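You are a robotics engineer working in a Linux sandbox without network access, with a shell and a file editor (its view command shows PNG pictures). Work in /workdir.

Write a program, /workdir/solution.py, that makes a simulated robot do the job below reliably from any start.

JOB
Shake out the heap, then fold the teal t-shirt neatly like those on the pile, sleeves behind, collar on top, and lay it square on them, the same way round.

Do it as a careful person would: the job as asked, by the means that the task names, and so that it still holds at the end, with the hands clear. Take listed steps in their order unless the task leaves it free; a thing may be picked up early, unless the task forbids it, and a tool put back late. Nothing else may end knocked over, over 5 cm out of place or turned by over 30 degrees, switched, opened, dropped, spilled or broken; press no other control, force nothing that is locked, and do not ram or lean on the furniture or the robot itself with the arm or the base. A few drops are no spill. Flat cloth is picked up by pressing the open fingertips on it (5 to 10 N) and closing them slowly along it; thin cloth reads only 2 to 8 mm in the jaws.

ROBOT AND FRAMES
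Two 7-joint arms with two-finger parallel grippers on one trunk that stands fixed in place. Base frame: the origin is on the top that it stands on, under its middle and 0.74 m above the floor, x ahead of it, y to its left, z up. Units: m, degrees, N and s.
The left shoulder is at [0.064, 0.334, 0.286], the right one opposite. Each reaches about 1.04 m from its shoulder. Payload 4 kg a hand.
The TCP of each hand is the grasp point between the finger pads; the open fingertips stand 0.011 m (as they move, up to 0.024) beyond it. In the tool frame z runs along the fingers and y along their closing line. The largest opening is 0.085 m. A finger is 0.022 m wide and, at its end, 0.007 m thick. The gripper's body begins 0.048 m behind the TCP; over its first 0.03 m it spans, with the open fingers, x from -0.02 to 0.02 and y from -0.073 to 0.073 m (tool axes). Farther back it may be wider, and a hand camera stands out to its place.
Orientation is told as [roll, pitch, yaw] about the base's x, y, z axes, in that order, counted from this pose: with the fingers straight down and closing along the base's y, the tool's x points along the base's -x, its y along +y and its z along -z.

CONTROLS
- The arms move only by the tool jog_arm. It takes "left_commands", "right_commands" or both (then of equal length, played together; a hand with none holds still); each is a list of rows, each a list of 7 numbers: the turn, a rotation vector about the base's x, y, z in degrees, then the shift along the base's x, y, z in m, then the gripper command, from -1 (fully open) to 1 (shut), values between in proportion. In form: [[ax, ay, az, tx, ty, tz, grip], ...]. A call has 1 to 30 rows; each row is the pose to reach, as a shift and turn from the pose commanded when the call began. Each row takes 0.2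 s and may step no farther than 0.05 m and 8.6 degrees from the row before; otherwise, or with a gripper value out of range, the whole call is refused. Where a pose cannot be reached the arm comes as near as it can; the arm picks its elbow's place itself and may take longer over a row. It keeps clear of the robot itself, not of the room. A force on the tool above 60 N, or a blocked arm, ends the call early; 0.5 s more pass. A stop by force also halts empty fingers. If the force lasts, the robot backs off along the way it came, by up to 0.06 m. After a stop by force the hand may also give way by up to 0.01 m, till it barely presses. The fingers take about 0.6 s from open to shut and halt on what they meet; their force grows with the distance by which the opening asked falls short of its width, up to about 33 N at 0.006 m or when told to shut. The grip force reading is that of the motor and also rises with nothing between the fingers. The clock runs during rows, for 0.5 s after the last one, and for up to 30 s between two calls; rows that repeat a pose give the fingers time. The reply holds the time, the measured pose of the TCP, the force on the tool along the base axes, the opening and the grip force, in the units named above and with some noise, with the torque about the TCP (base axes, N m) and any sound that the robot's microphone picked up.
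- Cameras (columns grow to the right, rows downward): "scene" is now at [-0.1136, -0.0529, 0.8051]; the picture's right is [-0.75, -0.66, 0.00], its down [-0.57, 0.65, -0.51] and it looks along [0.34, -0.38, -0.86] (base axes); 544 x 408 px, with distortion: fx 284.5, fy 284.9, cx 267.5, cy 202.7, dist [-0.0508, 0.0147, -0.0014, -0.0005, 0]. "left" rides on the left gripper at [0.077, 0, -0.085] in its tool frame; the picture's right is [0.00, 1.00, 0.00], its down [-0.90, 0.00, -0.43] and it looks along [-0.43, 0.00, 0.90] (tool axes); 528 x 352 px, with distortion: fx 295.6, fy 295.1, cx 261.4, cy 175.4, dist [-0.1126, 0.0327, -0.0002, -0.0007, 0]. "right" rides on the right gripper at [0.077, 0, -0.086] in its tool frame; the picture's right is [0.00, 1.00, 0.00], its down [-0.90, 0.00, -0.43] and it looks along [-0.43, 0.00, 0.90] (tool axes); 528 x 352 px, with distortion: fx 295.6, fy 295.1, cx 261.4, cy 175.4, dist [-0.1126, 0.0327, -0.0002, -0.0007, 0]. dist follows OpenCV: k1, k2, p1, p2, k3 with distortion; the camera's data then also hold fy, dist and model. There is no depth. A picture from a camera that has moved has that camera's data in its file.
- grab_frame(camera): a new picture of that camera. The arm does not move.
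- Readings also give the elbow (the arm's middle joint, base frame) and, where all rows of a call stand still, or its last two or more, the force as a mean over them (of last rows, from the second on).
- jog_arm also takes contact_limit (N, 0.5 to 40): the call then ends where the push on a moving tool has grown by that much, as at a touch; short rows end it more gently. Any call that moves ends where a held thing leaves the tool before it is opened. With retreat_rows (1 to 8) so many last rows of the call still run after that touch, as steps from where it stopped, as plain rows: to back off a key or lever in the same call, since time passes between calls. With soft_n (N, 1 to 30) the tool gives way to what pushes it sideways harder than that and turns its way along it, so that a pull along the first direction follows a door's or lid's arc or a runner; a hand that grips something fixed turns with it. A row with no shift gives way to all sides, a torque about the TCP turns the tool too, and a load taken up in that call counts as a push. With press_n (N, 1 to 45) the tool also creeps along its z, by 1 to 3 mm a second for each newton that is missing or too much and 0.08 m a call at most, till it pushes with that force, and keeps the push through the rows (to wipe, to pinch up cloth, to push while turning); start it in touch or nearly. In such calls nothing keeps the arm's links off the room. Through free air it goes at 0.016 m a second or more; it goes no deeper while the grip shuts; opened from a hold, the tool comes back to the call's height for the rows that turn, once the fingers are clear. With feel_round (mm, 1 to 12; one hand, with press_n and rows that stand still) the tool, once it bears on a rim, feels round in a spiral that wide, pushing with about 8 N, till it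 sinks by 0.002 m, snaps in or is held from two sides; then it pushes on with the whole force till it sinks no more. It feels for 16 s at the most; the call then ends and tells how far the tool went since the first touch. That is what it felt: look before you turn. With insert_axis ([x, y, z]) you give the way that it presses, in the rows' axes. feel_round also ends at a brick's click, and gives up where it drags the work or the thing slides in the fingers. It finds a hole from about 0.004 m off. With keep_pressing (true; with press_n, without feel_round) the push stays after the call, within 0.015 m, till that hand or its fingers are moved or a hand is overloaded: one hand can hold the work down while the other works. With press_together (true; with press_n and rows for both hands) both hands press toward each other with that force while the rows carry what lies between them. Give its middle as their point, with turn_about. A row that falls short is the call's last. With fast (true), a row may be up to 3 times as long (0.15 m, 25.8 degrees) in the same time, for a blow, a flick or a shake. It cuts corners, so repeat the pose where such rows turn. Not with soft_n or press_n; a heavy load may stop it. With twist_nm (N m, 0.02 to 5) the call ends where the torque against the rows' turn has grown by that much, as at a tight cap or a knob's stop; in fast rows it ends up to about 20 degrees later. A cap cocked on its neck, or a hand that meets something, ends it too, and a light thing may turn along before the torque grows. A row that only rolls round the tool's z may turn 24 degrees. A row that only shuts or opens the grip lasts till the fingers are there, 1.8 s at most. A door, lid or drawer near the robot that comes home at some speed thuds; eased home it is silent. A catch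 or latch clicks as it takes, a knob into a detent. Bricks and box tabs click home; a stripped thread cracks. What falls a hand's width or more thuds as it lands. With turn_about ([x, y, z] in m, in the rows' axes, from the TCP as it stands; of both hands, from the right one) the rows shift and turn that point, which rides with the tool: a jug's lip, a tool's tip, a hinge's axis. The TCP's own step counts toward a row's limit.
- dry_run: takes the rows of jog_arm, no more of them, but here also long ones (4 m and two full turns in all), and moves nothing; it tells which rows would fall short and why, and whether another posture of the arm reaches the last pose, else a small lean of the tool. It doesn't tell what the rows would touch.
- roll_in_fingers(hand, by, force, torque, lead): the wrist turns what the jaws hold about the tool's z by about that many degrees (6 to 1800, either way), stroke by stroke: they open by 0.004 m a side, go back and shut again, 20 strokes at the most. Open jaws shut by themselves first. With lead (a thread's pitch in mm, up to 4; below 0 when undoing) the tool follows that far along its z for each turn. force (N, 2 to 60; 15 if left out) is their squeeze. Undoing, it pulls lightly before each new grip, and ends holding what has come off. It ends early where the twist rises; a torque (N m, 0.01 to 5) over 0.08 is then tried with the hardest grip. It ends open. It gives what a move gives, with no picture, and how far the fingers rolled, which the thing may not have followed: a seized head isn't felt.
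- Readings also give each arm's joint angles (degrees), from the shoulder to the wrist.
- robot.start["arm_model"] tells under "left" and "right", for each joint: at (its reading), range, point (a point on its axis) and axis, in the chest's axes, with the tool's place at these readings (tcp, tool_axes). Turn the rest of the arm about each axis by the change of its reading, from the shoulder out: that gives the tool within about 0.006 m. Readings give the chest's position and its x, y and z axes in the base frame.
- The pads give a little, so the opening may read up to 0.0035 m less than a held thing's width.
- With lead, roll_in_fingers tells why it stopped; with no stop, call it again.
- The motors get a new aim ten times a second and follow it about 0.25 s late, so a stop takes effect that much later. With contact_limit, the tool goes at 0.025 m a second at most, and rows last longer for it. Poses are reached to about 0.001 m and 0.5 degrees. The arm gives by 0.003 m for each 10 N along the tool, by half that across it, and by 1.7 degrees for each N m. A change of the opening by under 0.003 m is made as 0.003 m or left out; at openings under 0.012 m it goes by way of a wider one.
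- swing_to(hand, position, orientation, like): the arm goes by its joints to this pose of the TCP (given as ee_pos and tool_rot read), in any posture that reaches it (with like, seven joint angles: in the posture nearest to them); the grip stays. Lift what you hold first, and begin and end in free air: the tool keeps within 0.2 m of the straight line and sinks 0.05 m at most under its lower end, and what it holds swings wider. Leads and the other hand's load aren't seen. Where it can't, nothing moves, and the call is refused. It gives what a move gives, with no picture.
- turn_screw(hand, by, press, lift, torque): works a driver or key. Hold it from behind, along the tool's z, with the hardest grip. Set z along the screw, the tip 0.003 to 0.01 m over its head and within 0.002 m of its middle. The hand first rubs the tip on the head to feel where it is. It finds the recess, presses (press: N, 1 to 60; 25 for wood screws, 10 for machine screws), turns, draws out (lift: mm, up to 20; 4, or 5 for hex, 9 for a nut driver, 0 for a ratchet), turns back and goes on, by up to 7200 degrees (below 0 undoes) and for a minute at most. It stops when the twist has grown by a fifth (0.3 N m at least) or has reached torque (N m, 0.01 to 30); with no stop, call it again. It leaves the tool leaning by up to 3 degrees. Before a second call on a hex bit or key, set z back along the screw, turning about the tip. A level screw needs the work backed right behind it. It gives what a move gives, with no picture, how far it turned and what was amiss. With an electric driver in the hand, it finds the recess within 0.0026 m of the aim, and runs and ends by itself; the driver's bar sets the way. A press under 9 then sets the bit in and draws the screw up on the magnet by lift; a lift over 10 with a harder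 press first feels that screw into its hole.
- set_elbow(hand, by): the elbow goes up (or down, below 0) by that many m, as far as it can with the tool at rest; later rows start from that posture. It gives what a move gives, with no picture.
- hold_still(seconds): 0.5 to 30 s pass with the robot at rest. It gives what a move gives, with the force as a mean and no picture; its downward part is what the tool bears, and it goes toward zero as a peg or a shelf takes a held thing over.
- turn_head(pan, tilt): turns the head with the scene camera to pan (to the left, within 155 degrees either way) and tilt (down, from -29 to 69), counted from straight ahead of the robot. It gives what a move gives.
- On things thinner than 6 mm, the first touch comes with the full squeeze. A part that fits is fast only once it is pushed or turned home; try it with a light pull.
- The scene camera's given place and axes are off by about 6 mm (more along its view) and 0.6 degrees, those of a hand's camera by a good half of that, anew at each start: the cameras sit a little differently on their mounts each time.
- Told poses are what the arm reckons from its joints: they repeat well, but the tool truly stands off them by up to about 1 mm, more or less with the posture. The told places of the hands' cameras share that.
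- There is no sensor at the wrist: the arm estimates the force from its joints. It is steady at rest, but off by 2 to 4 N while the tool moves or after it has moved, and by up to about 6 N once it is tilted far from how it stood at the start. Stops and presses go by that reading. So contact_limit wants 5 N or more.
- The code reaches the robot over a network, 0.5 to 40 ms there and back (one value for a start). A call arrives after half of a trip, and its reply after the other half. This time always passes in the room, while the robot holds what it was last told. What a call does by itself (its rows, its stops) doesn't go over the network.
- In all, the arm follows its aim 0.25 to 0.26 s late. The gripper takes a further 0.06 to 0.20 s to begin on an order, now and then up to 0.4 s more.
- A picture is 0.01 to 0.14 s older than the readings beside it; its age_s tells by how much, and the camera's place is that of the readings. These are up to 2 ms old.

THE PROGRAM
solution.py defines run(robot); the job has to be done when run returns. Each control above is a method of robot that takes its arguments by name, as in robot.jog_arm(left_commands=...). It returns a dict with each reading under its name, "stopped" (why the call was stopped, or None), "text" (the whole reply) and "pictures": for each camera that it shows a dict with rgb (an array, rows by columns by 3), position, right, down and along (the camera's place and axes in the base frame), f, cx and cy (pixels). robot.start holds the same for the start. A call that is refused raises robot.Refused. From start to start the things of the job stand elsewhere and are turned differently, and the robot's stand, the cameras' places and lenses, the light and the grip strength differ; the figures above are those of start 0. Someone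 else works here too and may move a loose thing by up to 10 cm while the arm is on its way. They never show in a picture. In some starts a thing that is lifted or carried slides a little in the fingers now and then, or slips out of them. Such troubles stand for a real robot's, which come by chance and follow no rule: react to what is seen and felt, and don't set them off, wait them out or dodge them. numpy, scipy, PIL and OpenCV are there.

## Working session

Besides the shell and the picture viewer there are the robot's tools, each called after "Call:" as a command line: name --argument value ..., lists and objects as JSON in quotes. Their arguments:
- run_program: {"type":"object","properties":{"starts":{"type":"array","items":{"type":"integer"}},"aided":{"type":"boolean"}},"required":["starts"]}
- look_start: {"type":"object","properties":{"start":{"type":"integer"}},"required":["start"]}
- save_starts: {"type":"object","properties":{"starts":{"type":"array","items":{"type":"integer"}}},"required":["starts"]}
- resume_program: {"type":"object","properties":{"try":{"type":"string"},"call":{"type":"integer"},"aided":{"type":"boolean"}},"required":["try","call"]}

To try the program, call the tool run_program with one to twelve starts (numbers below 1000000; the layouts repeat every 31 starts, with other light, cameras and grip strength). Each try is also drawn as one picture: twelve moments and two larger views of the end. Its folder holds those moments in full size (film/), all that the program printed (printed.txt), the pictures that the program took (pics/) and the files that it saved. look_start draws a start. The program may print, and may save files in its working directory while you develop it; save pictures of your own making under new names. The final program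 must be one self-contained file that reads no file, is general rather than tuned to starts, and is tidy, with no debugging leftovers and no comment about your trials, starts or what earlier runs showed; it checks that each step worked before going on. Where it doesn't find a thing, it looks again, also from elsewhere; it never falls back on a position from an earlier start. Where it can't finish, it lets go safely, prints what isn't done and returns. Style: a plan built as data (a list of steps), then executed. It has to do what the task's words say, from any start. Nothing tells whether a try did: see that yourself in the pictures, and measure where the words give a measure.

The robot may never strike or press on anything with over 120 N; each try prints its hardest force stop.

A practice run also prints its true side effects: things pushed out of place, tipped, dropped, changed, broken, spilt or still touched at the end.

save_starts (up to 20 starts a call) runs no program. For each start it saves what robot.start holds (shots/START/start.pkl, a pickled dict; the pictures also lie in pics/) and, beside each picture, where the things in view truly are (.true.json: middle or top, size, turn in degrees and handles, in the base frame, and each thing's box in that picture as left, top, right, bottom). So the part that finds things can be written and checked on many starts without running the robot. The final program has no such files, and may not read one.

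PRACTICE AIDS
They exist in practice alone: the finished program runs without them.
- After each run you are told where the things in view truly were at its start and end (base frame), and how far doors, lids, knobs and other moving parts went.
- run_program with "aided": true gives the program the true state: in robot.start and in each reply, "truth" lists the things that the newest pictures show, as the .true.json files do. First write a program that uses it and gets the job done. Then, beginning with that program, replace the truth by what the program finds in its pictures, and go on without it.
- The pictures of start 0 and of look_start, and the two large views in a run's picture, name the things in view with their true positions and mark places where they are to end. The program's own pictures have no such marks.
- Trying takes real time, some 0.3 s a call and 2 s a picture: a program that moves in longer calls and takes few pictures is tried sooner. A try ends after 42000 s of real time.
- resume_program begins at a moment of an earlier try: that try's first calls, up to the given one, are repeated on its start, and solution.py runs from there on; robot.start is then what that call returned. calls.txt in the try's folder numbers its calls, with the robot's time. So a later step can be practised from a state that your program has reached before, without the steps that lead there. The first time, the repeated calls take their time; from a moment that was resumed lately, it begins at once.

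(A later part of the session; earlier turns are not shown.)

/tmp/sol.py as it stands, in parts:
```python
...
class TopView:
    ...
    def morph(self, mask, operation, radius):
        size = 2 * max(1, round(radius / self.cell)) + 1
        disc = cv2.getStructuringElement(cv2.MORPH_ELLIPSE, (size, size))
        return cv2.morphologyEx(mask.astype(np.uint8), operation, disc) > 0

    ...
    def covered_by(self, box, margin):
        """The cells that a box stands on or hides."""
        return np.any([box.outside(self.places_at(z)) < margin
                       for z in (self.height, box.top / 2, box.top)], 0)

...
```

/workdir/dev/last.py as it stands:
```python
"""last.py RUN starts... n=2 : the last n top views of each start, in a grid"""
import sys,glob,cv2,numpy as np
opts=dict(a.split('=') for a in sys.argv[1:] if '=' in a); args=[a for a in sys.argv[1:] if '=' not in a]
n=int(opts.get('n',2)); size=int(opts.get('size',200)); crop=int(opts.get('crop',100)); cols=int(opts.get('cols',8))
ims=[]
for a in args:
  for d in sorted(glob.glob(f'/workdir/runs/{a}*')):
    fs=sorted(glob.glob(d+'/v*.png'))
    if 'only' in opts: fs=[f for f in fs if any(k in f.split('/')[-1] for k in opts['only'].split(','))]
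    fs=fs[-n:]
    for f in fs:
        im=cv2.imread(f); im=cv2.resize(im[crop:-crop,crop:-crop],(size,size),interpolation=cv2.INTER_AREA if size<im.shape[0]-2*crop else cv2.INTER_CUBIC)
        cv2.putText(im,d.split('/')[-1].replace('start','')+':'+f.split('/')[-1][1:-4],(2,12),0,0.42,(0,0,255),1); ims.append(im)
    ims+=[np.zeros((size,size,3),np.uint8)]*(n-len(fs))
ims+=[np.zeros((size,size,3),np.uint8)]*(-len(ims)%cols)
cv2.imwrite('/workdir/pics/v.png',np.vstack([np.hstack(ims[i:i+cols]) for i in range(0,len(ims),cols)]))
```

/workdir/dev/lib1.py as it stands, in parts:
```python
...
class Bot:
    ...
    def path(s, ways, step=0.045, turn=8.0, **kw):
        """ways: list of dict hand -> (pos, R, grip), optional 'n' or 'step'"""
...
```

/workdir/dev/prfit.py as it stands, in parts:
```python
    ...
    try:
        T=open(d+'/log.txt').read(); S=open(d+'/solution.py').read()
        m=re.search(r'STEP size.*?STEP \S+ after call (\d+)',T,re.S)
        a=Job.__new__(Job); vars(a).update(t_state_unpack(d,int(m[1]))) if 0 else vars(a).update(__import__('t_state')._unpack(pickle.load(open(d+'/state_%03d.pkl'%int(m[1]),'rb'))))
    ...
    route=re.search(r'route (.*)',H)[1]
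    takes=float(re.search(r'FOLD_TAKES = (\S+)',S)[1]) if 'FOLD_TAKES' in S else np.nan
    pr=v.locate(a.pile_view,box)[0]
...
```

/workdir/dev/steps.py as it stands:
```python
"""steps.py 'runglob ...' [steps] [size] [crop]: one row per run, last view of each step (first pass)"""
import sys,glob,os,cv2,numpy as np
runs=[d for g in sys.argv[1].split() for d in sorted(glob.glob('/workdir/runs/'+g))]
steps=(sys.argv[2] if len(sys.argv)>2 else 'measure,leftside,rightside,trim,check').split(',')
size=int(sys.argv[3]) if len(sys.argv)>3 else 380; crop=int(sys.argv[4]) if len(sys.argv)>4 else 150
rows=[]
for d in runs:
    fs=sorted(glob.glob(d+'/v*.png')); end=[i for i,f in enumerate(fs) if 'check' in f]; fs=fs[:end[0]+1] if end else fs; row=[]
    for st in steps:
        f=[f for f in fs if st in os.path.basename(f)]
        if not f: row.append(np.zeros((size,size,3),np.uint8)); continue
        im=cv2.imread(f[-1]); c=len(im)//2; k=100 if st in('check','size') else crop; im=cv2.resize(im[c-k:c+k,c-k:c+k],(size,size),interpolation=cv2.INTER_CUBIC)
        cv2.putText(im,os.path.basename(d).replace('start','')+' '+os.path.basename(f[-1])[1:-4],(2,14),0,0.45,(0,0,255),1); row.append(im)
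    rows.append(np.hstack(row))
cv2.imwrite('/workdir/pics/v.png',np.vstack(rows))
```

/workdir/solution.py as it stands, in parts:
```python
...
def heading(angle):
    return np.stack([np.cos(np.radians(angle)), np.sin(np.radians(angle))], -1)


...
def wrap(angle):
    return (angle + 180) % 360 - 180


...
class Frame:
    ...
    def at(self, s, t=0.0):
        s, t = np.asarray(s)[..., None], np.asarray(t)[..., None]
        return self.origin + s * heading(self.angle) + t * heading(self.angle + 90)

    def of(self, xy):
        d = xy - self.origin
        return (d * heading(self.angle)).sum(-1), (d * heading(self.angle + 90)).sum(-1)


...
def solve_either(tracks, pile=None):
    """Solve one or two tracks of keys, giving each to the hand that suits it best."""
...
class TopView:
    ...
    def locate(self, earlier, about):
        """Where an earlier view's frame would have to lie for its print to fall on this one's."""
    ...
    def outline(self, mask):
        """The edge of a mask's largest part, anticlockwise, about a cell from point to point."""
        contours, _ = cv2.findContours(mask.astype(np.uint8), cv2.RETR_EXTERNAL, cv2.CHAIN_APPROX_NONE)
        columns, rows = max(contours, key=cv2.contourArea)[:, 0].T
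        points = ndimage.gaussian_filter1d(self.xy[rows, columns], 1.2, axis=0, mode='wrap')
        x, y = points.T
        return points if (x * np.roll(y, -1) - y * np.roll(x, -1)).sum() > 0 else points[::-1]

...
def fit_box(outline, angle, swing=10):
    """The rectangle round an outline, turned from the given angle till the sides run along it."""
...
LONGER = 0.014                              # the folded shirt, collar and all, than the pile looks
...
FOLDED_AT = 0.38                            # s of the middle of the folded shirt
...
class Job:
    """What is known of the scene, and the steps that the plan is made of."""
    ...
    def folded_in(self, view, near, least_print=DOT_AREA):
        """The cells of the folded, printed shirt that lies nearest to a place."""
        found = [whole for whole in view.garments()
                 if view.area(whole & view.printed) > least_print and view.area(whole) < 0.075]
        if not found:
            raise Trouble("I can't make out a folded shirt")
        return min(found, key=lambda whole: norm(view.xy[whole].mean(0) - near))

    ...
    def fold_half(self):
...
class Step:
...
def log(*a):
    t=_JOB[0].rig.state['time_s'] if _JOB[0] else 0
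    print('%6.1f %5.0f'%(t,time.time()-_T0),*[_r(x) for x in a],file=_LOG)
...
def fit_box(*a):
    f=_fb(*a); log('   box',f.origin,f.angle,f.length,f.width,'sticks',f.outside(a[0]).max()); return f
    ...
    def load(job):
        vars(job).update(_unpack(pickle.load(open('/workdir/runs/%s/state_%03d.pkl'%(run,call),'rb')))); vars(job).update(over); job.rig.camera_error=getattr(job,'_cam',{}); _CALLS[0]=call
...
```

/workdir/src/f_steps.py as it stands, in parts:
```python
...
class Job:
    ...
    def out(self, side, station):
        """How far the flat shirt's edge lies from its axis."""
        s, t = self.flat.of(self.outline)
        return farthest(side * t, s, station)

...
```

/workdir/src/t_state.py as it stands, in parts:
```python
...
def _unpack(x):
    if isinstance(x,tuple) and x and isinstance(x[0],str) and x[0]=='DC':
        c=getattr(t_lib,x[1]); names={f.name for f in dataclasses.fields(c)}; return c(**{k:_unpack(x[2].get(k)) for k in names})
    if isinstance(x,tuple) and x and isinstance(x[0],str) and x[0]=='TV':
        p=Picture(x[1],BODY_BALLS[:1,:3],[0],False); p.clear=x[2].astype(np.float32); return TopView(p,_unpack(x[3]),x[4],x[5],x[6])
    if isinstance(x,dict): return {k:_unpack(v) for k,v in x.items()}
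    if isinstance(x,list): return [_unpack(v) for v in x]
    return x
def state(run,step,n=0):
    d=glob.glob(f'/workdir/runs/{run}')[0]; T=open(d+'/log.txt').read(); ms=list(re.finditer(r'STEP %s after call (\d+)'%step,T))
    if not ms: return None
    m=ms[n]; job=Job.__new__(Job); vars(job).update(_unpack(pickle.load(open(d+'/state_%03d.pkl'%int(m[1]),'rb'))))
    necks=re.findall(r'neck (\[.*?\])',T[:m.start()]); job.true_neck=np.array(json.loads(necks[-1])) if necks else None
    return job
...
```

```bash
cd /workdir; cat > dev/prfit2.py <<'E'
from t_state import *
from t_state import _unpack
for d in sorted(sum([glob.glob('/workdir/runs/'+g) for g in sys.argv[1:]],[])):
    r=os.path.basename(d); lay=int(r.split('start')[1])%31
    try:
        T=open(d+'/log.txt').read(); S=open(d+'/solution.py').read()
        m=re.search(r'STEP size.*?STEP \S+ after call (\d+)',T,re.S)
        a=Job.__new__(Job); vars(a).update(_unpack(pickle.load(open(d+'/state_%03d.pkl'%int(m[1]),'rb'))))
        v=a.view; o=v.outline(a.folded_in(v,a.flat.at(FOLDED_AT))); box=fit_box(o,a.flat.angle)
    except Exception as e: continue
    kind='D' if lay==14 else 'F' if wrap(a.pile.angle-box.angle)<0 else 'K'
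    takes=float(re.search(r'FOLD_TAKES = (\S+)',S)[1])
    pr=v.locate(a.pile_view,box)[0]
    j=state(r,'half'); got=[]
    j.run_tracks=lambda tr,firm=True: got.append(solve_either(tr,j.pile))
    j.fold_half(); R=got[0]; ah=heading(j.flat.angle)
    print(kind,r.replace('start',''),'L%2d'%lay,'%4.0f'%(1000*(a.flat.of(pr.origin)[0]-2*(a.pile.length+LONGER+takes))),*[np.round(p[1:,4:]@ah).astype(int) for p in R.poses.values()])
E
cd src; PYTHONPATH=.:../dev:$PYTHONPATH python3 ../dev/prfit2.py '029_*' '034_*' '035_*' | sort
```

```text
D 029_386 L14 -104 [0 9 9 8 6 6 6 6 6] [  2   0   0   0   0  -3  -3  -3 -10]
D 035_603 L14 -101 [0 0 0 0 0 0 0 0 0] [  0   8   8   8   0  -8  -8  -8 -16]
F 029_377 L 5  -98 [0 8 8 8 0 0 0 0 0] [  0   0   0   0  -8 -16 -16 -16 -22]
F 029_381 L 9  -86 [-3  0  9  7  5  3  3  3  3] [  2   9   9   8  -2  -3  -3  -3 -10]
F 034_563 L 5  -96 [0 8 8 8 0 0 0 0 0] [  0   0   0   0  -8 -16 -16 -16 -30]
F 034_565 L 7  -94 [ 0 11  9  8  6  6  6  6  6] [  2   2   1   0  -2  -3  -3  -3 -10]
F 034_566 L 8  -99 [-3 10  9  7  5  3  3  3  3] [  2   2   1   0  -2 -10 -10 -10 -19]
F 034_570 L12 -107 [-2 11 11  0  0  0  0  0  0] [  0   0   0   0  -8  -8  -8  -8 -16]
F 034_571 L13 -105 [ 3 10  9  7  5  3  3  3  3] [  0   0   0   0 -11 -11 -11 -11 -22]
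F 034_585 L27  -97 [0 9 9 8 6 6 6 6 6] [  0   0   0   0   0 -11 -11 -11 -22]
F 035_606 L17 -102 [0 0 9 7 5 3 3 3 3] [  2   2   1   0  -9 -10 -10 -10 -19]
F 035_614 L25 -101 [-3 10  9  7  5  3  3  3  3] [  2   2   1   0  -2  -3  -3  -3 -10]
K 029_372 L 0  -62 [  0   0   0 -11 -22 -21 -21 -21 -21] [ 3  2  1  0 -2 -3 -3 -3 -3]
K 029_387 L15  -70 [  0   0   0  -8 -22 -22 -22 -22 -35] [  0   0   0  -8  -8 -16 -16 -16 -16]
K 029_391 L19  -72 [  0   0  -6  -8 -10 -10 -10 -10 -21] [12  9  2 -1 -4 -6 -6 -6 -6]
K 029_400 L28  -68 [  2  -6  -7  -8 -11 -21 -21 -21 -21] [  2   2  -7  -8 -18 -19 -19 -19 -19]
K 029_401 L29  -54 [  3  -4  -6  -8   0   0   0 -10   0] [ 15  15   7  -2 -12 -18 -18 -18 -18]
K 029_402 L30  -68 [  0   0   0   0  -8 -11 -11 -11 -22] [  0   0   0   0  -8  -8  -8  -8 -16]
K 034_577 L19  -69 [  0   0   0   0 -11 -21 -21 -21 -21] [ 3  2  1  0 -2 -3 -3 -3 -3]
K 034_586 L28  -78 [  0   0   0   0 -11 -21 -21 -21 -34] [  3   2  -7  -8 -18 -19 -19 -19 -19]
K 034_587 L29  -87 [ 3  2  1  0 -2 -3 -3 -3 -3] [15 15  7 -2  7  0  0  0  0]
K 035_589 L 0  -79 [  0   0   0   0   0 -10 -10 -19 -10] [ 12  15   7  -2 -12 -18 -18 -18 -18]
K 035_604 L15  -71 [  0   0   0   0 -11 -21 -21 -21 -21] [  3   2   1   0  -9 -10 -10 -10 -10]
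```

```bash
cd /workdir/dev; python3 last.py 029_ 034_ 035_ n=1 only=size size=260 crop=125 cols=8; python3 - <<'E'
import cv2,numpy as np,glob
ims=[]
for d in sorted(sum([glob.glob('/workdir/runs/'+g) for g in ('029_*','034_*','035_*')],[])):
    fs=sorted(glob.glob(d+'/v*size.png'))
    if not fs: continue
    L=int(d.split('start')[1])%31
    im=cv2.imread(fs[0]); im=cv2.resize(im[125:-125,125:-125],(270,270),interpolation=cv2.INTER_CUBIC); k='K' if L in (0,15,19,28,29,30) else 'F'
    cv2.putText(im,k+d.split('/')[-1].replace('start',''),(2,12),0,0.45,(0,0,255),1); ims.append((k,im))
ims=[i for k,i in sorted(ims,key=lambda x:x[0])]; cols=7
ims+=[np.zeros_like(ims[0])]*(-len(ims)%cols)
cv2.imwrite('/workdir/pics/v.png',np.vstack([np.hstack(ims[i:i+cols]) for i in range(0,len(ims),cols)]))
E
```

```text
(no output)
```

View /workdir/pics/v.png

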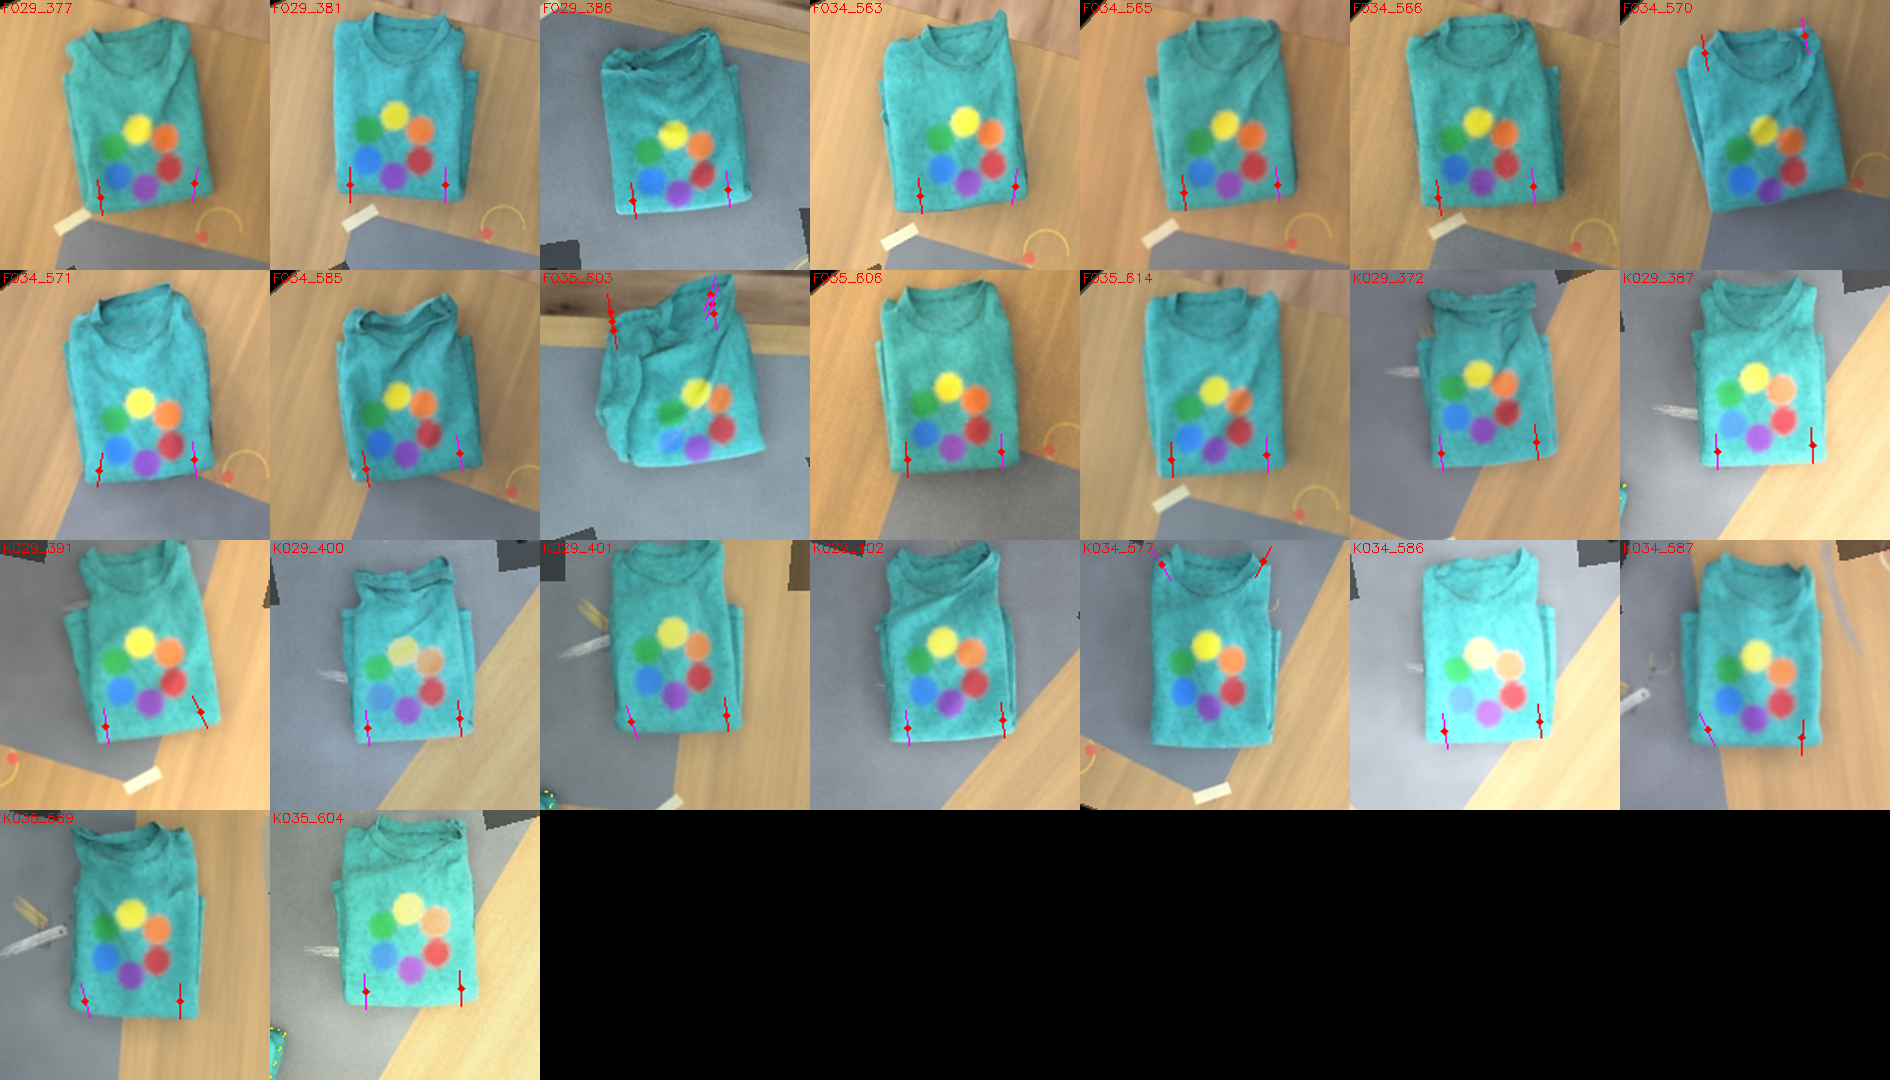

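```bash
cd /workdir; cat > dev/flatq.py <<'E'
from t_state import *
from t_state import _unpack
import re
ims=[]
for d in sorted(sum([glob.glob('/workdir/runs/'+g) for g in sys.argv[1:]],[])):
    r=os.path.basename(d); lay=int(r.split('start')[1])%31; T=open(d+'/log.txt').read()
    for n,m in enumerate(re.finditer(r'STEP measure after call (\d+)((?!STEP).)*STEP left side after call (\d+)',T,re.S)):
        def ld(c):
            a=Job.__new__(Job); vars(a).update(_unpack(pickle.load(open(d+'/state_%03d.pkl'%int(c),'rb')))); return a
        a,b=ld(m[1]),ld(m[3]); v=b.view
        outs=np.array([[b.out(side,s) for s in (0.03,0.06,0.12,0.18,0.25,0.3,0.36)] for side in (1,-1)])
        s,t=b.flat.of(v.xy); inner=(s>0.06)&(s<0.38)&(np.abs(t)<0.11)&v.morph(v.clear&v.teal,cv2.MORPH_ERODE,0.015)&~v.covered_by(b.pile,0.04)
        g=np.log(v.rgb[...,1]+6); dg=cv2.GaussianBlur(g,(0,0),1.5)-cv2.GaussianBlur(g,(0,0),5)
        nxt=re.search(r'(RESULT|TROUBLE (?!the \w+ hand caught))(.{1,45})',T[m.end():])
        print('B' if b.on_pile else 'T',r.replace('start',''),n,'L%2d'%lay,(1000*outs.mean(0)).round(),'min06 %3.0f'%(1000*outs[:,1].min()),'turn %5.1f'%wrap(b.flat.angle-a.flat.angle),'taut %.2f'%b.taut,'rough %.0f'%(1000*dg[inner].std()),nxt and nxt[2])
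E
cd src; PYTHONPATH=.:../dev:$PYTHONPATH python3 ../dev/flatq.py '02[89]_*' '03*' 2>/dev/null | sort -k1,1 -k6,6n | cut -c1-190
```

```text
B 028_344 0 L 3 [111. 174. 197. 163. 139. 140. 146.] min06 165 turn   4.8 taut 0.93 rough 23  (0.018, 0.032, 0.016, 5.0, 0.136)
B 029_374 0 L 2 [108. 157. 207. 160. 136. 136. 144.] min06 156 turn  -0.3 taut 0.99 rough 21  (0.015, 0.022, 0.016, 2.0, 0.173)
B 029_375 0 L 3 [115. 173. 219. 165. 140. 141. 147.] min06 164 turn   1.5 taut 0.96 rough 27  (0.028, 0.026, 0.004, 1.0, 0.129)
B 029_375 1 L 3 [ 92. 129. 183. 152. 143. 145. 148.] min06 122 turn   8.7 taut 0.96 rough 35 None
B 030_404 0 L 1 [123. 176. 207. 163. 141. 144. 152.] min06 159 turn   0.3 taut 0.97 rough 22  (0.013, 0.004, 0.002, -3.0, 0.125)
B 030_405 0 L 2 [111. 165. 214. 163. 139. 146. 153.] min06 155 turn  -0.9 taut 0.94 rough 28  (0.004, 0.004, 0.0, 1.0, 0.105)
B 030_406 0 L 3 [103. 160. 203. 163. 139. 140. 143.] min06 149 turn   2.3 taut 0.95 rough 38  (0.022, -0.007, 0.027, 13.0, 0.133)
B 030_406 1 L 3 [107. 162. 193. 139. 137. 142. 150.] min06 147 turn  -3.3 taut 0.93 rough 45  (0.016, -0.001, 0.006, 0.0, 0.124)
B 030_407 0 L 4 [115. 163. 198. 163. 140. 142. 152.] min06 157 turn  -0.6 taut 0.98 rough 19  (0.006, 0.004, -0.004, -4.0, 0.129)
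B 030_409 0 L 6 [112. 152. 202. 174. 136. 142. 148.] min06 143 turn  -2.0 taut 0.96 rough 21  (0.007, 0.002, 0.006, -3.0, 0.103)
B 031_437 0 L 3 [ 95. 168. 211. 168. 140. 142. 150.] min06 158 turn   2.9 taut 1.00 rough 37  (0.008, -0.012, 0.022, 4.0, 0.142)
B 031_468 0 L 3 [ 96. 157. 207. 165. 139. 146. 151.] min06 156 turn   4.9 taut 0.98 rough 35  (0.023, -0.002, 0.014, 2.0, 0.13)
B 031_468 1 L 3 [ 93. 155. 193. 169. 150. 149. 152.] min06 143 turn   9.1 taut 1.00 rough 25 None
B 032_497 0 L 1 [106. 139. 199. 164. 137. 138. 152.] min06 126 turn  -2.3 taut 0.98 rough 24  (0.012, 0.001, -0.004, 0.0, 0.116)
B 032_502 0 L 6 [113. 157. 209. 164. 141. 145. 151.] min06 148 turn  -0.9 taut 0.96 rough 20  (0.017, 0.0, -0.006, -6.0, 0.155)
B 034_559 0 L 1 [101. 149. 181. 147. 138. 139. 147.] min06 144 turn   1.4 taut 1.01 rough 19  (0.024, -0.009, 0.006, -1.0, 0.215)
B 034_562 0 L 4 [115. 164. 202. 166. 136. 143. 149.] min06 163 turn   1.1 taut 0.98 rough 31  (0.009, 0.008, 0.002, -6.0, 0.123)
B 035_591 0 L 2 [115. 164. 207. 165. 139. 142. 149.] min06 160 turn  -0.6 taut 0.96 rough 25  (0.014, 0.012, -0.004, -1.0, 0.122)
B 035_592 0 L 3 [114. 169. 213. 169. 141. 145. 152.] min06 153 turn   1.1 taut 0.96 rough 28  (0.012, -0.008, 0.006, -3.0, 0.123)
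B 035_595 0 L 6 [115. 152. 205. 155. 140. 143. 153.] min06 139 turn  -1.4 taut 0.98 rough 21  (0.007, 0.004, 0.002, -1.0, 0.098)
B 028_357 0 L16 [108. 135. 150. 146. 131. 142. 151.] min06 130 turn   9.3 taut 0.93 rough 16  (0.026, -0.014, 0.071, 16.0, 0.326)
B 030_429 0 L26 [101. 135. 201. 164. 136. 136. 149.] min06 129 turn  -0.3 taut 0.98 rough 31  (0.017, -0.006, 0.01, 0.0, 0.127)
B 031_460 0 L26 [106. 140. 200. 151. 135. 138. 141.] min06 138 turn  -1.2 taut 0.96 rough 40  (0.011, -0.014, 0.008, 1.0, 0.124)
B 031_455 0 L21 [104. 146. 204. 163. 132. 139. 140.] min06 130 turn   0.6 taut 0.96 rough 35  (-0.001, 0.001, 0.006, 1.0, 0.171)
B 028_359 0 L18 [108. 148. 202. 169. 136. 143. 150.] min06 127 turn  -3.4 taut 1.00 rough 35  (0.013, 0.0, 0.002, -3.0, 0.132)
B 029_388 0 L16 [100. 150. 204. 174. 141. 142. 151.] min06 136 turn  -3.8 taut 0.94 rough 23  (0.03, 0.034, 0.0, 0.0, 0.153)
B 031_481 0 L16 [108. 152. 189. 163. 139. 144. 152.] min06 135 turn  -9.1 taut 0.98 rough 19  (0.014, 0.002, -0.01, -3.0, 0.125)
B 030_419 0 L16 [101. 154. 209. 189. 142. 146. 150.] min06 148 turn   2.2 taut 0.97 rough 35  (0.021, 0.04, -0.024, -7.0, 0.129)
B 030_421 0 L18 [114. 155. 194. 147. 137. 143. 151.] min06 138 turn  -3.3 taut 0.98 rough 29  (0.007, 0.008, -0.008, 0.0, 0.167)
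B 034_579 0 L21 [106. 155. 198. 148. 133. 139. 145.] min06 147 turn  -2.6 taut 0.95 rough 29  (0.008, 0.002, 0.012, 7.0, 0.117)
B 032_522 0 L26 [110. 156. 204. 172. 140. 145. 152.] min06 137 turn  -5.3 taut 0.93 rough 57  (0.042, 0.01, -0.002, -2.0, 0.18)
B 032_517 0 L21 [107. 157. 211. 180. 140. 144. 151.] min06 136 turn  -2.6 taut 0.94 rough 33  (0.023, 0.002, 0.014, 5.0, 0.153)
B 035_615 0 L26 [118. 157. 213. 163. 142. 144. 151.] min06 156 turn  -2.6 taut 0.96 rough 21  (0.01, 0.01, 0.01, 2.0, 0.115)
B 031_450 0 L16 [118. 158. 196. 175. 138. 140. 150.] min06 151 turn  -4.1 taut 0.97 rough 21  (0.018, 0.018, 0.0, 1.0, 0.163)
B 031_452 0 L18 [108. 162. 197. 154. 139. 138. 150.] min06 157 turn  -3.7 taut 0.99 rough 27  (0.006, 0.002, 0.008, -6.0, 0.167)
B 030_424 0 L21 [119. 166. 206. 165. 138. 142. 150.] min06 162 turn   0.0 taut 0.97 rough 20  (0.023, 0.008, 0.012, 0.0, 0.169)
B 035_607 0 L18 [116. 166. 194. 155. 138. 143. 151.] min06 162 turn  -3.0 taut 0.97 rough 23  (0.01, 0.004, -0.01, -7.0, 0.138)
B 035_600 0 L11 [105. 172. 194. 163. 139. 143. 150.] min06 170 turn   1.4 taut 0.95 rough 23  (0.026, 0.005, -0.017, -9.0, 0.15)
B 030_414 0 L11 [104. 178. 197. 172. 138. 142. 151.] min06 171 turn   1.2 taut 0.95 rough 26  (0.005, 0.012, 0.004, 1.0, 0.125)
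T 028_341 0 L 0 [119. 171. 197. 182. 160. 159. 157.] min06 165 turn   2.1 taut 0.99 rough 3 I can't make out a folded shirt -> None l w0.
T 028_346 0 L 5 [104. 145. 211. 187. 155. 155. 154.] min06 141 turn   0.9 taut 0.98 rough 18  (0.012, -0.01, -0.014, -3.0, 0.128)
T 028_349 0 L 8 [106. 154. 224. 195. 157. 158. 157.] min06 153 turn   1.6 taut 0.99 rough 18  (0.019, -0.002, -0.014, -3.0, 0.132)
T 029_372 0 L 0 [119. 173. 195. 166. 158. 157. 158.] min06 163 turn   2.8 taut 0.96 rough 12  (0.013, 0.023, 0.004, 0.0, 0.111)
T 029_377 0 L 5 [109. 165. 229. 193. 157. 158. 158.] min06 160 turn  -4.4 taut 0.99 rough 14  (0.015, 0.007, -0.005, 0.0, 0.111)
T 029_381 0 L 9 [107. 163. 228. 193. 153. 152. 151.] min06 156 turn   1.5 taut 0.99 rough 19  (0.016, -0.0, -0.012, 0.0, 0.118)
T 031_442 0 L 8 [110. 154. 215. 191. 154. 155. 155.] min06 148 turn  -0.2 taut 0.98 rough 16  (0.023, -0.008, -0.0, -2.0, 0.115)
T 031_443 0 L 9 [115. 168. 213. 197. 156. 156. 154.] min06 162 turn   0.6 taut 0.95 rough 15  (0.015, 0.012, -0.0, 0.0, 0.125)
T 032_501 0 L 5 [104. 151. 211. 184. 151. 153. 153.] min06 143 turn   2.1 taut 0.98 rough 17  (0.019, -0.014, 0.002, 3.0, 0.161)
T 032_504 0 L 8 [113. 166. 233. 201. 157. 156. 155.] min06 161 turn   0.7 taut 0.96 rough 11  (0.014, -0.016, -0.002, -2.0, 0.135)
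T 032_505 0 L 9 [104. 142. 199. 181. 153. 151. 153.] min06 140 turn  -0.4 taut 0.97 rough 19  (0.026, -0.002, 0.008, -1.0, 0.21)
T 033_534 0 L 7 [115. 166. 221. 192. 156. 155. 154.] min06 154 turn  -0.2 taut 0.99 rough 21  (0.019, 0.002, -0.0, 0.0, 0.137)
T 033_535 0 L 8 [113. 161. 227. 197. 158. 158. 157.] min06 148 turn  -0.2 taut 0.97 rough 15  (0.022, -0.006, -0.004, -2.0, 0.114)
T 033_536 0 L 9 [111. 151. 199. 194. 159. 158. 158.] min06 150 turn  -1.7 taut 0.94 rough 16  (0.014, 0.014, 0.016, 3.0, 0.161)
T 034_563 0 L 5 [101. 152. 215. 185. 158. 159. 158.] min06 138 turn  -0.2 taut 1.01 rough 17  (0.023, 0.013, 0.004, 0.0, 0.127)
T 034_565 0 L 7 [116. 165. 234. 199. 158. 157. 156.] min06 159 turn  -1.7 taut 0.99 rough 13  (0.012, -0.004, -0.008, 0.0, 0.111)
T 034_566 0 L 8 [115. 164. 226. 195. 157. 157. 157.] min06 160 turn   0.1 taut 1.01 rough 14  (0.019, -0.006, -0.001, -7.0, 0.147)
T 035_589 0 L 0 [118. 179. 197. 176. 162. 161. 161.] min06 171 turn   1.3 taut 0.99 rough 12  (0.015, 0.034, -0.004, -2.0, 0.134)
T 035_603 0 L14 [ 86. 130. 170. 179. 143. 147. 152.] min06  96 turn   6.9 taut 1.01 rough 35 it hasn't come out the size of those on the p
T 028_360 1 L19 [ 96. 146. 171. 173. 147. 154. 159.] min06 145 turn   3.8 taut 0.95 rough 20  (0.013, 0.024, -0.008, -1.0, 0.153)
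T 032_509 1 L13 [107. 144. 197. 173. 154. 154. 154.] min06 128 turn  -2.3 taut 0.98 rough 29 None
T 034_570 1 L12 [101. 149. 205. 181. 158. 158. 158.] min06 120 turn  -6.3 taut 0.95 rough 17  (0.019, -0.001, 0.006, 0.0, 0.136)
T 030_423 0 L20 [103. 150. 215. 187. 154. 155. 155.] min06 138 turn   0.6 taut 0.97 rough 37  (0.02, -0.004, 0.002, -2.0, 0.128)
T 033_540 0 L13 [101. 151. 207. 182. 156. 156. 153.] min06 147 turn   2.9 taut 0.96 rough 15  (0.04, -0.004, 0.0, 1.0, 0.212)
T 029_386 0 L14 [101. 153. 209. 181. 151. 151. 151.] min06 147 turn   4.3 taut 1.00 rough 27  (0.004, -0.004, 0.0, -1.0, 0.151)
T 035_603 1 L14 [101. 155. 206. 183. 157. 158. 157.] min06 139 turn  -3.3 taut 0.98 rough 20 it hasn't come out the size of those on the p
T 033_544 0 L17 [109. 156. 194. 189. 157. 158. 157.] min06 138 turn   1.9 taut 0.94 rough 19  (0.012, -0.006, -0.018, -6.0, 0.156)
T 034_570 0 L12 [112. 157. 212. 189. 158. 157. 156.] min06 151 turn   0.9 taut 0.97 rough 15 it hasn't come out the size of those on the p
T 034_585 0 L27 [109. 158. 224. 194. 156. 156. 155.] min06 151 turn   1.5 taut 0.95 rough 17  (0.016, -0.0, 0.006, 3.0, 0.135)
T 028_354 0 L13 [105. 159. 202. 178. 156. 156. 154.] min06 148 turn   0.1 taut 0.94 rough 20  (0.018, 0.004, -0.014, -2.0, 0.141)
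T 033_554 0 L27 [104. 159. 227. 194. 157. 156. 156.] min06 156 turn   3.0 taut 1.01 rough 14  (0.018, -0.026, 0.002, 0.0, 0.198)
T 032_509 0 L13 [108. 161. 219. 193. 157. 158. 157.] min06 158 turn  -2.0 taut 0.97 rough 22 it hasn't come out the size of those on the p
T 035_614 0 L25 [114. 162. 203. 184. 156. 156. 155.] min06 152 turn   1.0 taut 1.01 rough 13  (0.016, -0.006, 0.005, -2.0, 0.126)
T 029_400 0 L28 [113. 163. 194. 177. 158. 159. 159.] min06 162 turn   2.1 taut 0.95 rough 10  (0.013, 0.018, -0.005, 2.0, 0.132)
T 031_456 0 L22 [108. 163. 223. 199. 156. 156. 156.] min06 160 turn  -0.4 taut 0.99 rough 16  (0.001, 0.0, 0.002, -2.0, 0.125)
T 033_552 0 L25 [111. 163. 211. 193. 158. 157. 156.] min06 153 turn   0.3 taut 0.98 rough 17  (0.016, -0.016, -0.002, 0.0, 0.125)
T 034_571 0 L13 [104. 163. 221. 194. 156. 155. 154.] min06 155 turn   2.8 taut 0.96 rough 15  (0.017, -0.012, -0.01, -4.0, 0.164)
T 035_606 0 L17 [107. 163. 226. 195. 154. 153. 153.] min06 162 turn   4.5 taut 1.02 rough 17  (0.011, -0.002, -0.008, -3.0, 0.126)
T 033_551 0 L24 [113. 164. 210. 181. 156. 154. 153.] min06 164 turn   1.7 taut 0.96 rough 13  (0.014, -0.012, 0.004, 1.0, 0.133)
T 034_577 1 L19 [124. 164. 178. 154. 153. 155. 151.] min06 157 turn  -2.2 taut 0.91 rough 20  (0.002, 0.014, -0.002, -6.0, 0.139)
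T 033_537 0 L10 [114. 165. 212. 199. 156. 156. 156.] min06 164 turn   1.3 taut 0.97 rough 16  (0.012, -0.014, 0.006, 4.0, 0.138)
T 030_431 0 L28 [125. 166. 194. 180. 159. 160. 158.] min06 166 turn   2.5 taut 0.96 rough 3  (0.011, 0.018, 0.002, 1.0, 0.084)
T 032_516 0 L20 [116. 166. 206. 185. 157. 158. 159.] min06 165 turn   0.6 taut 0.95 rough 14  (0.003, -0.006, 0.009, 2.0, 0.143)
T 033_547 0 L20 [111. 167. 211. 190. 156. 156. 155.] min06 160 turn   1.9 taut 0.95 rough 20  (0.023, -0.02, 0.008, 4.0, 0.129)
T 031_444 0 L10 [111. 168. 209. 189. 155. 156. 154.] min06 165 turn   1.9 taut 0.97 rough 15  (0.006, -0.004, -0.0, 0.0, 0.113)
T 033_539 0 L12 [112. 168. 234. 200. 156. 155. 154.] min06 165 turn   1.1 taut 1.01 rough 14  (0.013, 0.007, 0.007, 0.0, 0.127)
T 031_454 0 L20 [110. 170. 204. 178. 153. 154. 153.] min06 167 turn   1.0 taut 0.97 rough 19  (0.008, 0.006, -0.0, -2.0, 0.11)
T 028_370 0 L29 [123. 171. 192. 176. 157. 157. 157.] min06 168 turn   1.1 taut 0.96 rough 11 the robot refused a move (row 1 steps farther
T 034_577 0 L19 [117. 171. 194. 168. 157. 156. 156.] min06 165 turn   1.7 taut 0.96 rough 12 it hasn't come out the size of those on the p
T 035_604 0 L15 [118. 171. 197. 175. 158. 158. 158.] min06 166 turn   4.9 taut 0.99 rough 5  (0.014, 0.014, 0.014, 4.0, 0.097)
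T 029_387 0 L15 [115. 172. 210. 177. 160. 160. 159.] min06 164 turn   5.7 taut 1.02 rough 11  (0.012, 0.012, -0.014, -2.0, 0.119)
T 032_515 0 L19 [122. 172. 201. 178. 157. 157. 157.] min06 171 turn   0.9 taut 0.96 rough 11  (0.022, 0.008, -0.01, -7.0, 0.139)
T 028_369 0 L28 [116. 173. 197. 168. 158. 158. 157.] min06 168 turn   0.1 taut 0.95 rough 10  (0.022, 0.034, -0.018, -6.0, 0.152)
T 033_550 0 L23 [113. 173. 213. 186. 157. 157. 155.] min06 169 turn   0.3 taut 0.98 rough 14  (0.005, -0.01, 0.0, 0.0, 0.132)
T 028_360 0 L19 [125. 174. 202. 180. 161. 161. 161.] min06 172 turn   0.0 taut 0.94 rough 11  (0.01, 0.008, -0.01, 1.0, 0.131)
T 029_391 0 L19 [118. 174. 195. 179. 160. 160. 159.] min06 171 turn   1.6 taut 0.99 rough 3  (0.019, 0.008, -0.018, -4.0, 0.12)
T 029_401 0 L29 [118. 174. 195. 173. 158. 156. 156.] min06 161 turn   1.1 taut 0.96 rough 12  (0.016, 0.016, -0.016, -1.0, 0.128)
T 032_508 0 L12 [111. 174. 210. 190. 153. 153. 152.] min06 173 turn  -0.4 taut 0.98 rough 20  (0.036, -0.004, -0.006, -6.0, 0.117)
T 028_356 0 L15 [118. 175. 201. 175. 160. 159. 159.] min06 172 turn   2.3 taut 0.96 rough 10  (0.012, 0.01, -0.006, -3.0, 0.107)
T 029_402 0 L30 [121. 177. 211. 179. 160. 160. 160.] min06 176 turn   3.9 taut 0.98 rough 12  (0.011, 0.014, 0.01, 3.0, 0.131)
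T 034_586 0 L28 [116. 177. 211. 181. 160. 160. 159.] min06 177 turn   2.0 taut 0.97 rough 1  (0.008, 0.013, -0.004, 0.0, 0.109)
T 034_587 0 L29 [121. 178. 224. 201. 161. 160. 160.] min06 164 turn  -0.0 taut 0.97 rough 11  (0.01, 0.014, -0.004, -2.0, 0.131)
T 028_355 0 L14 [116. 179. 209. 178. 159. 158. 159.] min06 173 turn   2.6 taut 0.96 rough 13 the cloth lies where the hands cannot get at 
T 032_524 0 L28 [122. 180. 200. 177. 162. 162. 162.] min06 167 turn   0.5 taut 1.01 rough 12  (0.019, 0.012, -0.008, -2.0, 0.117)
T 028_369 1 L28 [125. 182. 186. 158. 158. 157. 158.] min06 179 turn   0.9 taut 0.95 rough 13 None
```

```bash
cd /workdir; for r in 034_start563 034_start565 034_start571 035_start606 035_start614 034_start586 034_start587 035_start604 033_start536 035_start595 035_start600; do echo $r; sed -n '/lays/p;/STEP shake/,/STEP measure/p' runs/$r/log.txt | grep -E "lays|front|route|taut|STEP" | cut -c1-230; done; cd dev; python3 steps.py '034_start563 034_start571 035_start614 034_start586 035_start604' shake,spread,measure 400 140;  python3 - <<'E'
import cv2,numpy as np
im=cv2.imread('/workdir/pics/v.png'); n=400
cv2.imwrite('/workdir/pics/v.png',np.vstack([np.hstack([im[r*n:(r+1)*n,c*n:(c+1)*n] for r in range(5)]) for c in (1,2)]))
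E
```

```text
034_start563
  85.5   347    lays {True: ([0.161, -0.029], 18.902, True, 0.43, 17.571), False: ([0.606, 0.202], -141.098, False, 0.43, 18.551), 'shaken': ([0.222, -0.01], 18.902, True, 0.29, 6.744)} place [0.598, -0.238]
  85.5   347 STEP shake after call 32
 120.4   374    route 3.1 l at [0.657, 0.118] yaw 38 lean 0/30 r at [0.499, -0.006] yaw 38 lean 6/19
 151.5   934    taut 0.448 l w0.0049 g32 z0.352 F[2.0, -5.1, 0.5] r w0.0035 g32 z0.352 F[-0.9, 0.5, -1.4]
 159.6  1121 STEP spread after call 49
 178.2  1136    front up True
 178.2  1137    route 4.1 l at [0.193, 0.153] yaw 286 lean 12/30 r at [0.268, -0.108] yaw 286 lean 0/8
 200.7  1269    taut 0.308 l w0.0023 g31 z0.473 F[1.3, -4.8, 0.4] r w0.0020 g32 z0.472 F[0.5, 3.1, -0.4]
 210.6  1424 STEP measure after call 70
034_start565
  86.0   341    lays {True: ([0.071, -0.014], 15.617, True, 0.43, 20.791), False: ([0.635, 0.182], -164.383, False, 0.43, 20.92), 'shaken': ([0.251, 0.205], -24.383, True, 0.29, 7.853)} place [0.475, -0.235]
  86.0   341 STEP shake after call 32
 119.6   369    route 1.1 l at [0.573, 0.094] yaw 39 lean 6/19 r at [0.421, -0.031] yaw 39 lean 0/30
 148.7   887    taut 0.423 l w0.0048 g35 z0.353 F[0.0, -3.2, -0.1] r w0.0044 g35 z0.351 F[1.1, 1.8, -1.5]
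 157.2  1091 STEP spread after call 49
 162.4  1096    front up True
 162.4  1097    route 4.2 l at [0.341, 0.339] yaw 243 lean 6/30 r at [0.22, 0.096] yaw 63 lean 0/19
 187.4  1240    taut 0.303 l w0.0028 g35 z0.472 F[0.2, -3.9, 0.1] r w0.0023 g35 z0.471 F[-1.1, 4.1, -1.4]
 196.1  1383 STEP measure after call 65
034_start571
  83.6   357    lays {True: ([0.117, -0.037], 20.363, True, 0.43, 18.396), False: ([0.655, 0.186], -159.637, False, 0.43, 20.273), 'shaken': ([0.237, -0.037], 0.363, True, 0.29, 7.737)} place [0.578, -0.234]
  83.6   357 STEP shake after call 32
 118.9   381    route 1.4 l at [0.581, 0.135] yaw 35 lean 6/30 r at [0.415, 0.02] yaw 35 lean 0/30
 143.8   710    taut 0.441 l w0.0058 g14 z0.352 F[-0.3, -2.4, -0.6] r w0.0038 g24 z0.350 F[-1.3, 2.3, -0.9]
 151.8   912 STEP spread after call 48
 170.4   927    front up True
 170.4   928    route 3.6 l at [0.265, 0.124] yaw 268 lean 0/30 r at [0.256, -0.147] yaw 278 lean 6/8
 189.6  1061    taut 0.292 l w0.0032 g24 z0.473 F[1.3, -2.5, -0.4] r w0.0032 g24 z0.472 F[-2.1, 2.5, -0.7]
 198.7  1199 STEP measure after call 68
035_start606
  88.5   317    lays {True: ([0.079, -0.004], 15.41, True, 0.43, 20.49), False: ([0.695, 0.167], -164.59, False, 0.43, 19.543), 'shaken': ([0.23, 0.125], -34.59, True, 0.29, 7.949)} place [0.502, -0.238]
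  88.5   317 STEP shake after call 32
 125.7   343    route 1.3 l at [0.604, 0.127] yaw 26 lean 6/19 r at [0.421, 0.037] yaw 26 lean 0/30
 153.9   663    taut 0.437 l w0.0048 g42 z0.351 F[-1.3, -1.9, -0.4] r w0.0036 g44 z0.351 F[1.0, 3.6, 1.0]
 162.5   852 STEP spread after call 48
 171.1   858    front up True
 171.1   859    route 4.4 l at [0.337, 0.244] yaw 234 lean 6/30 r at [0.179, 0.023] yaw 54 lean 0/19
 197.4   992    taut 0.31 l w0.0023 g44 z0.472 F[1.7, -2.9, -0.6] r w0.0027 g44 z0.472 F[-0.1, 5.1, 0.8]
 206.3  1128 STEP measure after call 65
035_start614
  85.9   302    lays {True: ([0.074, 0.013], 12.485, True, 0.43, 23.243), False: ([0.561, 0.315], -137.515, False, 0.43, 23.695), 'shaken': ([0.267, 0.182], -17.515, True, 0.29, 7.413)} place [0.485, -0.229]
  85.9   302 STEP shake after call 32
 121.0   327    route 1.1 l at [0.491, 0.1] yaw 22 lean 6/19 r at [0.305, 0.026] yaw 22 lean 0/30
 152.7   796    taut 0.433 l w0.0048 g35 z0.354 F[0.2, -3.4, -0.6] r w0.0037 g35 z0.353 F[-0.5, 4.1, -2.0]
 161.6   980 STEP spread after call 49
 177.9   992    front up True
 177.9   993    route 4.6 l at [0.342, 0.33] yaw 250 lean 6/30 r at [0.247, 0.076] yaw 70 lean 0/19
 212.5  1350    taut 0.309 l w0.0027 g34 z0.474 F[1.3, -3.8, 0.4] r w0.0031 g4 z0.474 F[-0.5, 5.0, -0.2]
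 221.4  1444 STEP measure after call 70
034_start586
  91.2   381    lays {True: ([0.17, 0.13], -41.083, True, 0.43, 52.281), False: ([0.658, -0.163], 168.917, False, 0.43, 20.677), 'shaken': ([0.271, 0.094], -51.083, True, 0.29, 16.165)} place [0.353, -0.481]
  91.2   381 STEP shake after call 32
 124.6   404    route 22.9 l at [0.415, -0.39] yaw 72 lean 24/35 r at [0.609, -0.348] yaw -228 lean 6/30
 162.3   974    taut 0.41 l w0.0032 g29 z0.354 F[-1.7, -1.5, -1.3] r w0.0048 g27 z0.356 F[2.3, 2.7, -1.7]
 170.9  1159 STEP spread after call 50
 181.0  1166    front up False
 181.0  1167    route 8.8 l at [0.363, 0.135] yaw 45 lean 0/35 r at [0.173, -0.056] yaw 45 lean 0/33
 205.2  1330    taut 0.297 l w0.0032 g29 z0.471 F[-0.1, -1.6, -0.4] r w0.0032 g29 z0.472 F[0.2, 1.8, 0.3]
 215.4  1487 STEP measure after call 67
034_start587
  86.9   363    lays {True: ([0.137, 0.097], -42.681, True, 0.43, 29.184), False: ([0.536, -0.326], 127.319, False, 0.43, 24.187), 'shaken': ([0.246, -0.168], 27.319, True, 0.29, 8.94)} place [0.286, -0.449]
  86.9   363 STEP shake after call 32
 123.6   389    route 7.1 l at [0.313, -0.345] yaw 289 lean 18/30 r at [0.51, -0.384] yaw 349 lean 6/19
 158.8   929    taut 0.4 l w0.0026 g34 z0.349 F[0.2, -2.6, -0.9] r w0.0051 g23 z0.351 F[-3.3, 0.0, -0.3]
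 169.0  1129 STEP spread after call 50
 186.6  1144    front up False
 186.6  1145    route 6.2 l at [0.21, -0.061] yaw 302 lean 6/50 r at [0.355, -0.29] yaw 122 lean 0/24
 211.7  1309    taut 0.296 l w0.0026 g34 z0.468 F[-0.1, -0.9, -3.1] r w0.0032 g34 z0.471 F[-0.2, 0.1, -0.8]
 222.6  1465 STEP measure after call 70
035_start604
  90.0   326    lays {True: ([0.155, 0.086], -33.693, True, 0.43, 21.857), False: ([0.649, -0.147], 166.307, False, 0.43, 20.92), 'shaken': ([0.222, -0.103], 26.307, True, 0.29, 7.66)} place [0.344, -0.389]
  90.0   326 STEP shake after call 32
 123.0   348    route 8.7 l at [0.419, -0.38] yaw 299 lean 24/35 r at [0.619, -0.384] yaw 359 lean 6/19
 155.9   806    taut 0.439 l w0.0032 g26 z0.349 F[1.8, -2.7, 0.5] r w0.0048 g26 z0.350 F[-1.7, 3.1, -1.0]
 164.4   974 STEP spread after call 49
 172.6   981    front up False
 172.6   982    route 8.3 l at [0.187, -0.026] yaw 304 lean 6/35 r at [0.338, -0.254] yaw 124 lean 0/33
 198.4  1141    taut 0.303 l w0.0024 g26 z0.471 F[1.1, -1.3, -1.0] r w0.0027 g26 z0.471 F[0.2, 3.1, -0.8]
 208.9  1287 STEP measure after call 66
033_start536
  86.8   413    lays {True: ([0.067, -0.011], 14.479, True, 0.43, 26.22), False: ([0.554, 0.342], -135.521, False, 0.43, 29.338), 'shaken': ([0.279, 0.127], -55.521, True, 0.29, 9.09)} place [0.452, -0.221]
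  86.8   413 STEP shake after call 32
 120.9   440    route 2.9 l at [0.581, 0.118] yaw 34 lean 6/11 r at [0.418, 0.008] yaw 34 lean 0/30
 149.7   874    taut 0.408 l w0.0056 g19 z0.353 F[-0.8, -2.0, 0.6] r w0.0044 g26 z0.353 F[3.4, 1.4, -0.3]
 158.7  1042 STEP spread after call 49
 166.7  1048    front up False
 166.7  1049    route 6.3 l at [0.199, 0.052] yaw 22 lean 12/30 r at [0.424, 0.194] yaw 32 lean 0/19
 203.1  1389    taut 0.294 l w0.0032 g8 z0.475 F[1.5, -4.7, -0.3] r w0.0032 g26 z0.471 F[-0.6, 3.4, -1.2]
 213.7  1494 STEP measure after call 67
035_start595
 106.6   159    lays {True: ([0.2, 0.106], -42.545, True, 0.41, 17.844), 'shaken': ([0.195, 0.073], -35.545, True, 0.29, 5.972)} place [0.391, -0.07]
 106.6   159 STEP shake after call 36
 126.5   183    route 10.9 l at [0.162, 0.242] yaw 294 lean 24/24 r at [0.142, 0.041] yaw 114 lean 12/30
 161.0   514    taut 0.404 l w0.0053 g22 z0.352 F[1.2, 0.1, 1.2] r w0.0039 g31 z0.353 F[0.4, 1.5, -0.5]
 170.2   713 STEP spread after call 53
 178.9   720    front up True
 178.9   720    route 3.5 l at [0.302, 0.181] yaw 54 lean 0/11 r at [0.144, -0.034] yaw 54 lean 0/30
 202.9   861    taut 0.298 l w0.0036 g31 z0.472 F[-0.7, -1.5, 0.3] r w0.0025 g31 z0.473 F[2.8, 2.2, -0.5]
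 212.4  1022 STEP measure after call 70
035_start600
 113.8   218    lays {True: ([0.139, 0.04], -45.468, True, 0.41, 20.477), 'shaken': ([0.435, 0.053], -135.468, False, 0.29, 10.225)} place [0.32, -0.145]
 113.8   218 STEP shake after call 37
 143.7   244    route 10.4 l at [0.228, 0.225] yaw 278 lean 18/24 r at [0.155, 0.042] yaw 278 lean 6/21
 179.9   581    taut 0.414 l w0.0044 g38 z0.353 F[3.4, -2.3, 2.3] r w0.0044 g38 z0.352 F[-3.1, 1.4, 0.8]
 188.5   769 STEP spread after call 53
 198.8   777    front up False
 198.8   778    route 4.9 l at [0.292, 0.136] yaw 326 lean 0/11 r at [0.482, -0.047] yaw 136 lean 6/30
 224.2   955    taut 0.29 l w0.0028 g38 z0.472 F[-2.2, -1.7, 1.6] r w0.0032 g38 z0.472 F[2.1, 1.9, -0.7]
 233.7  1122 STEP measure after call 70
```

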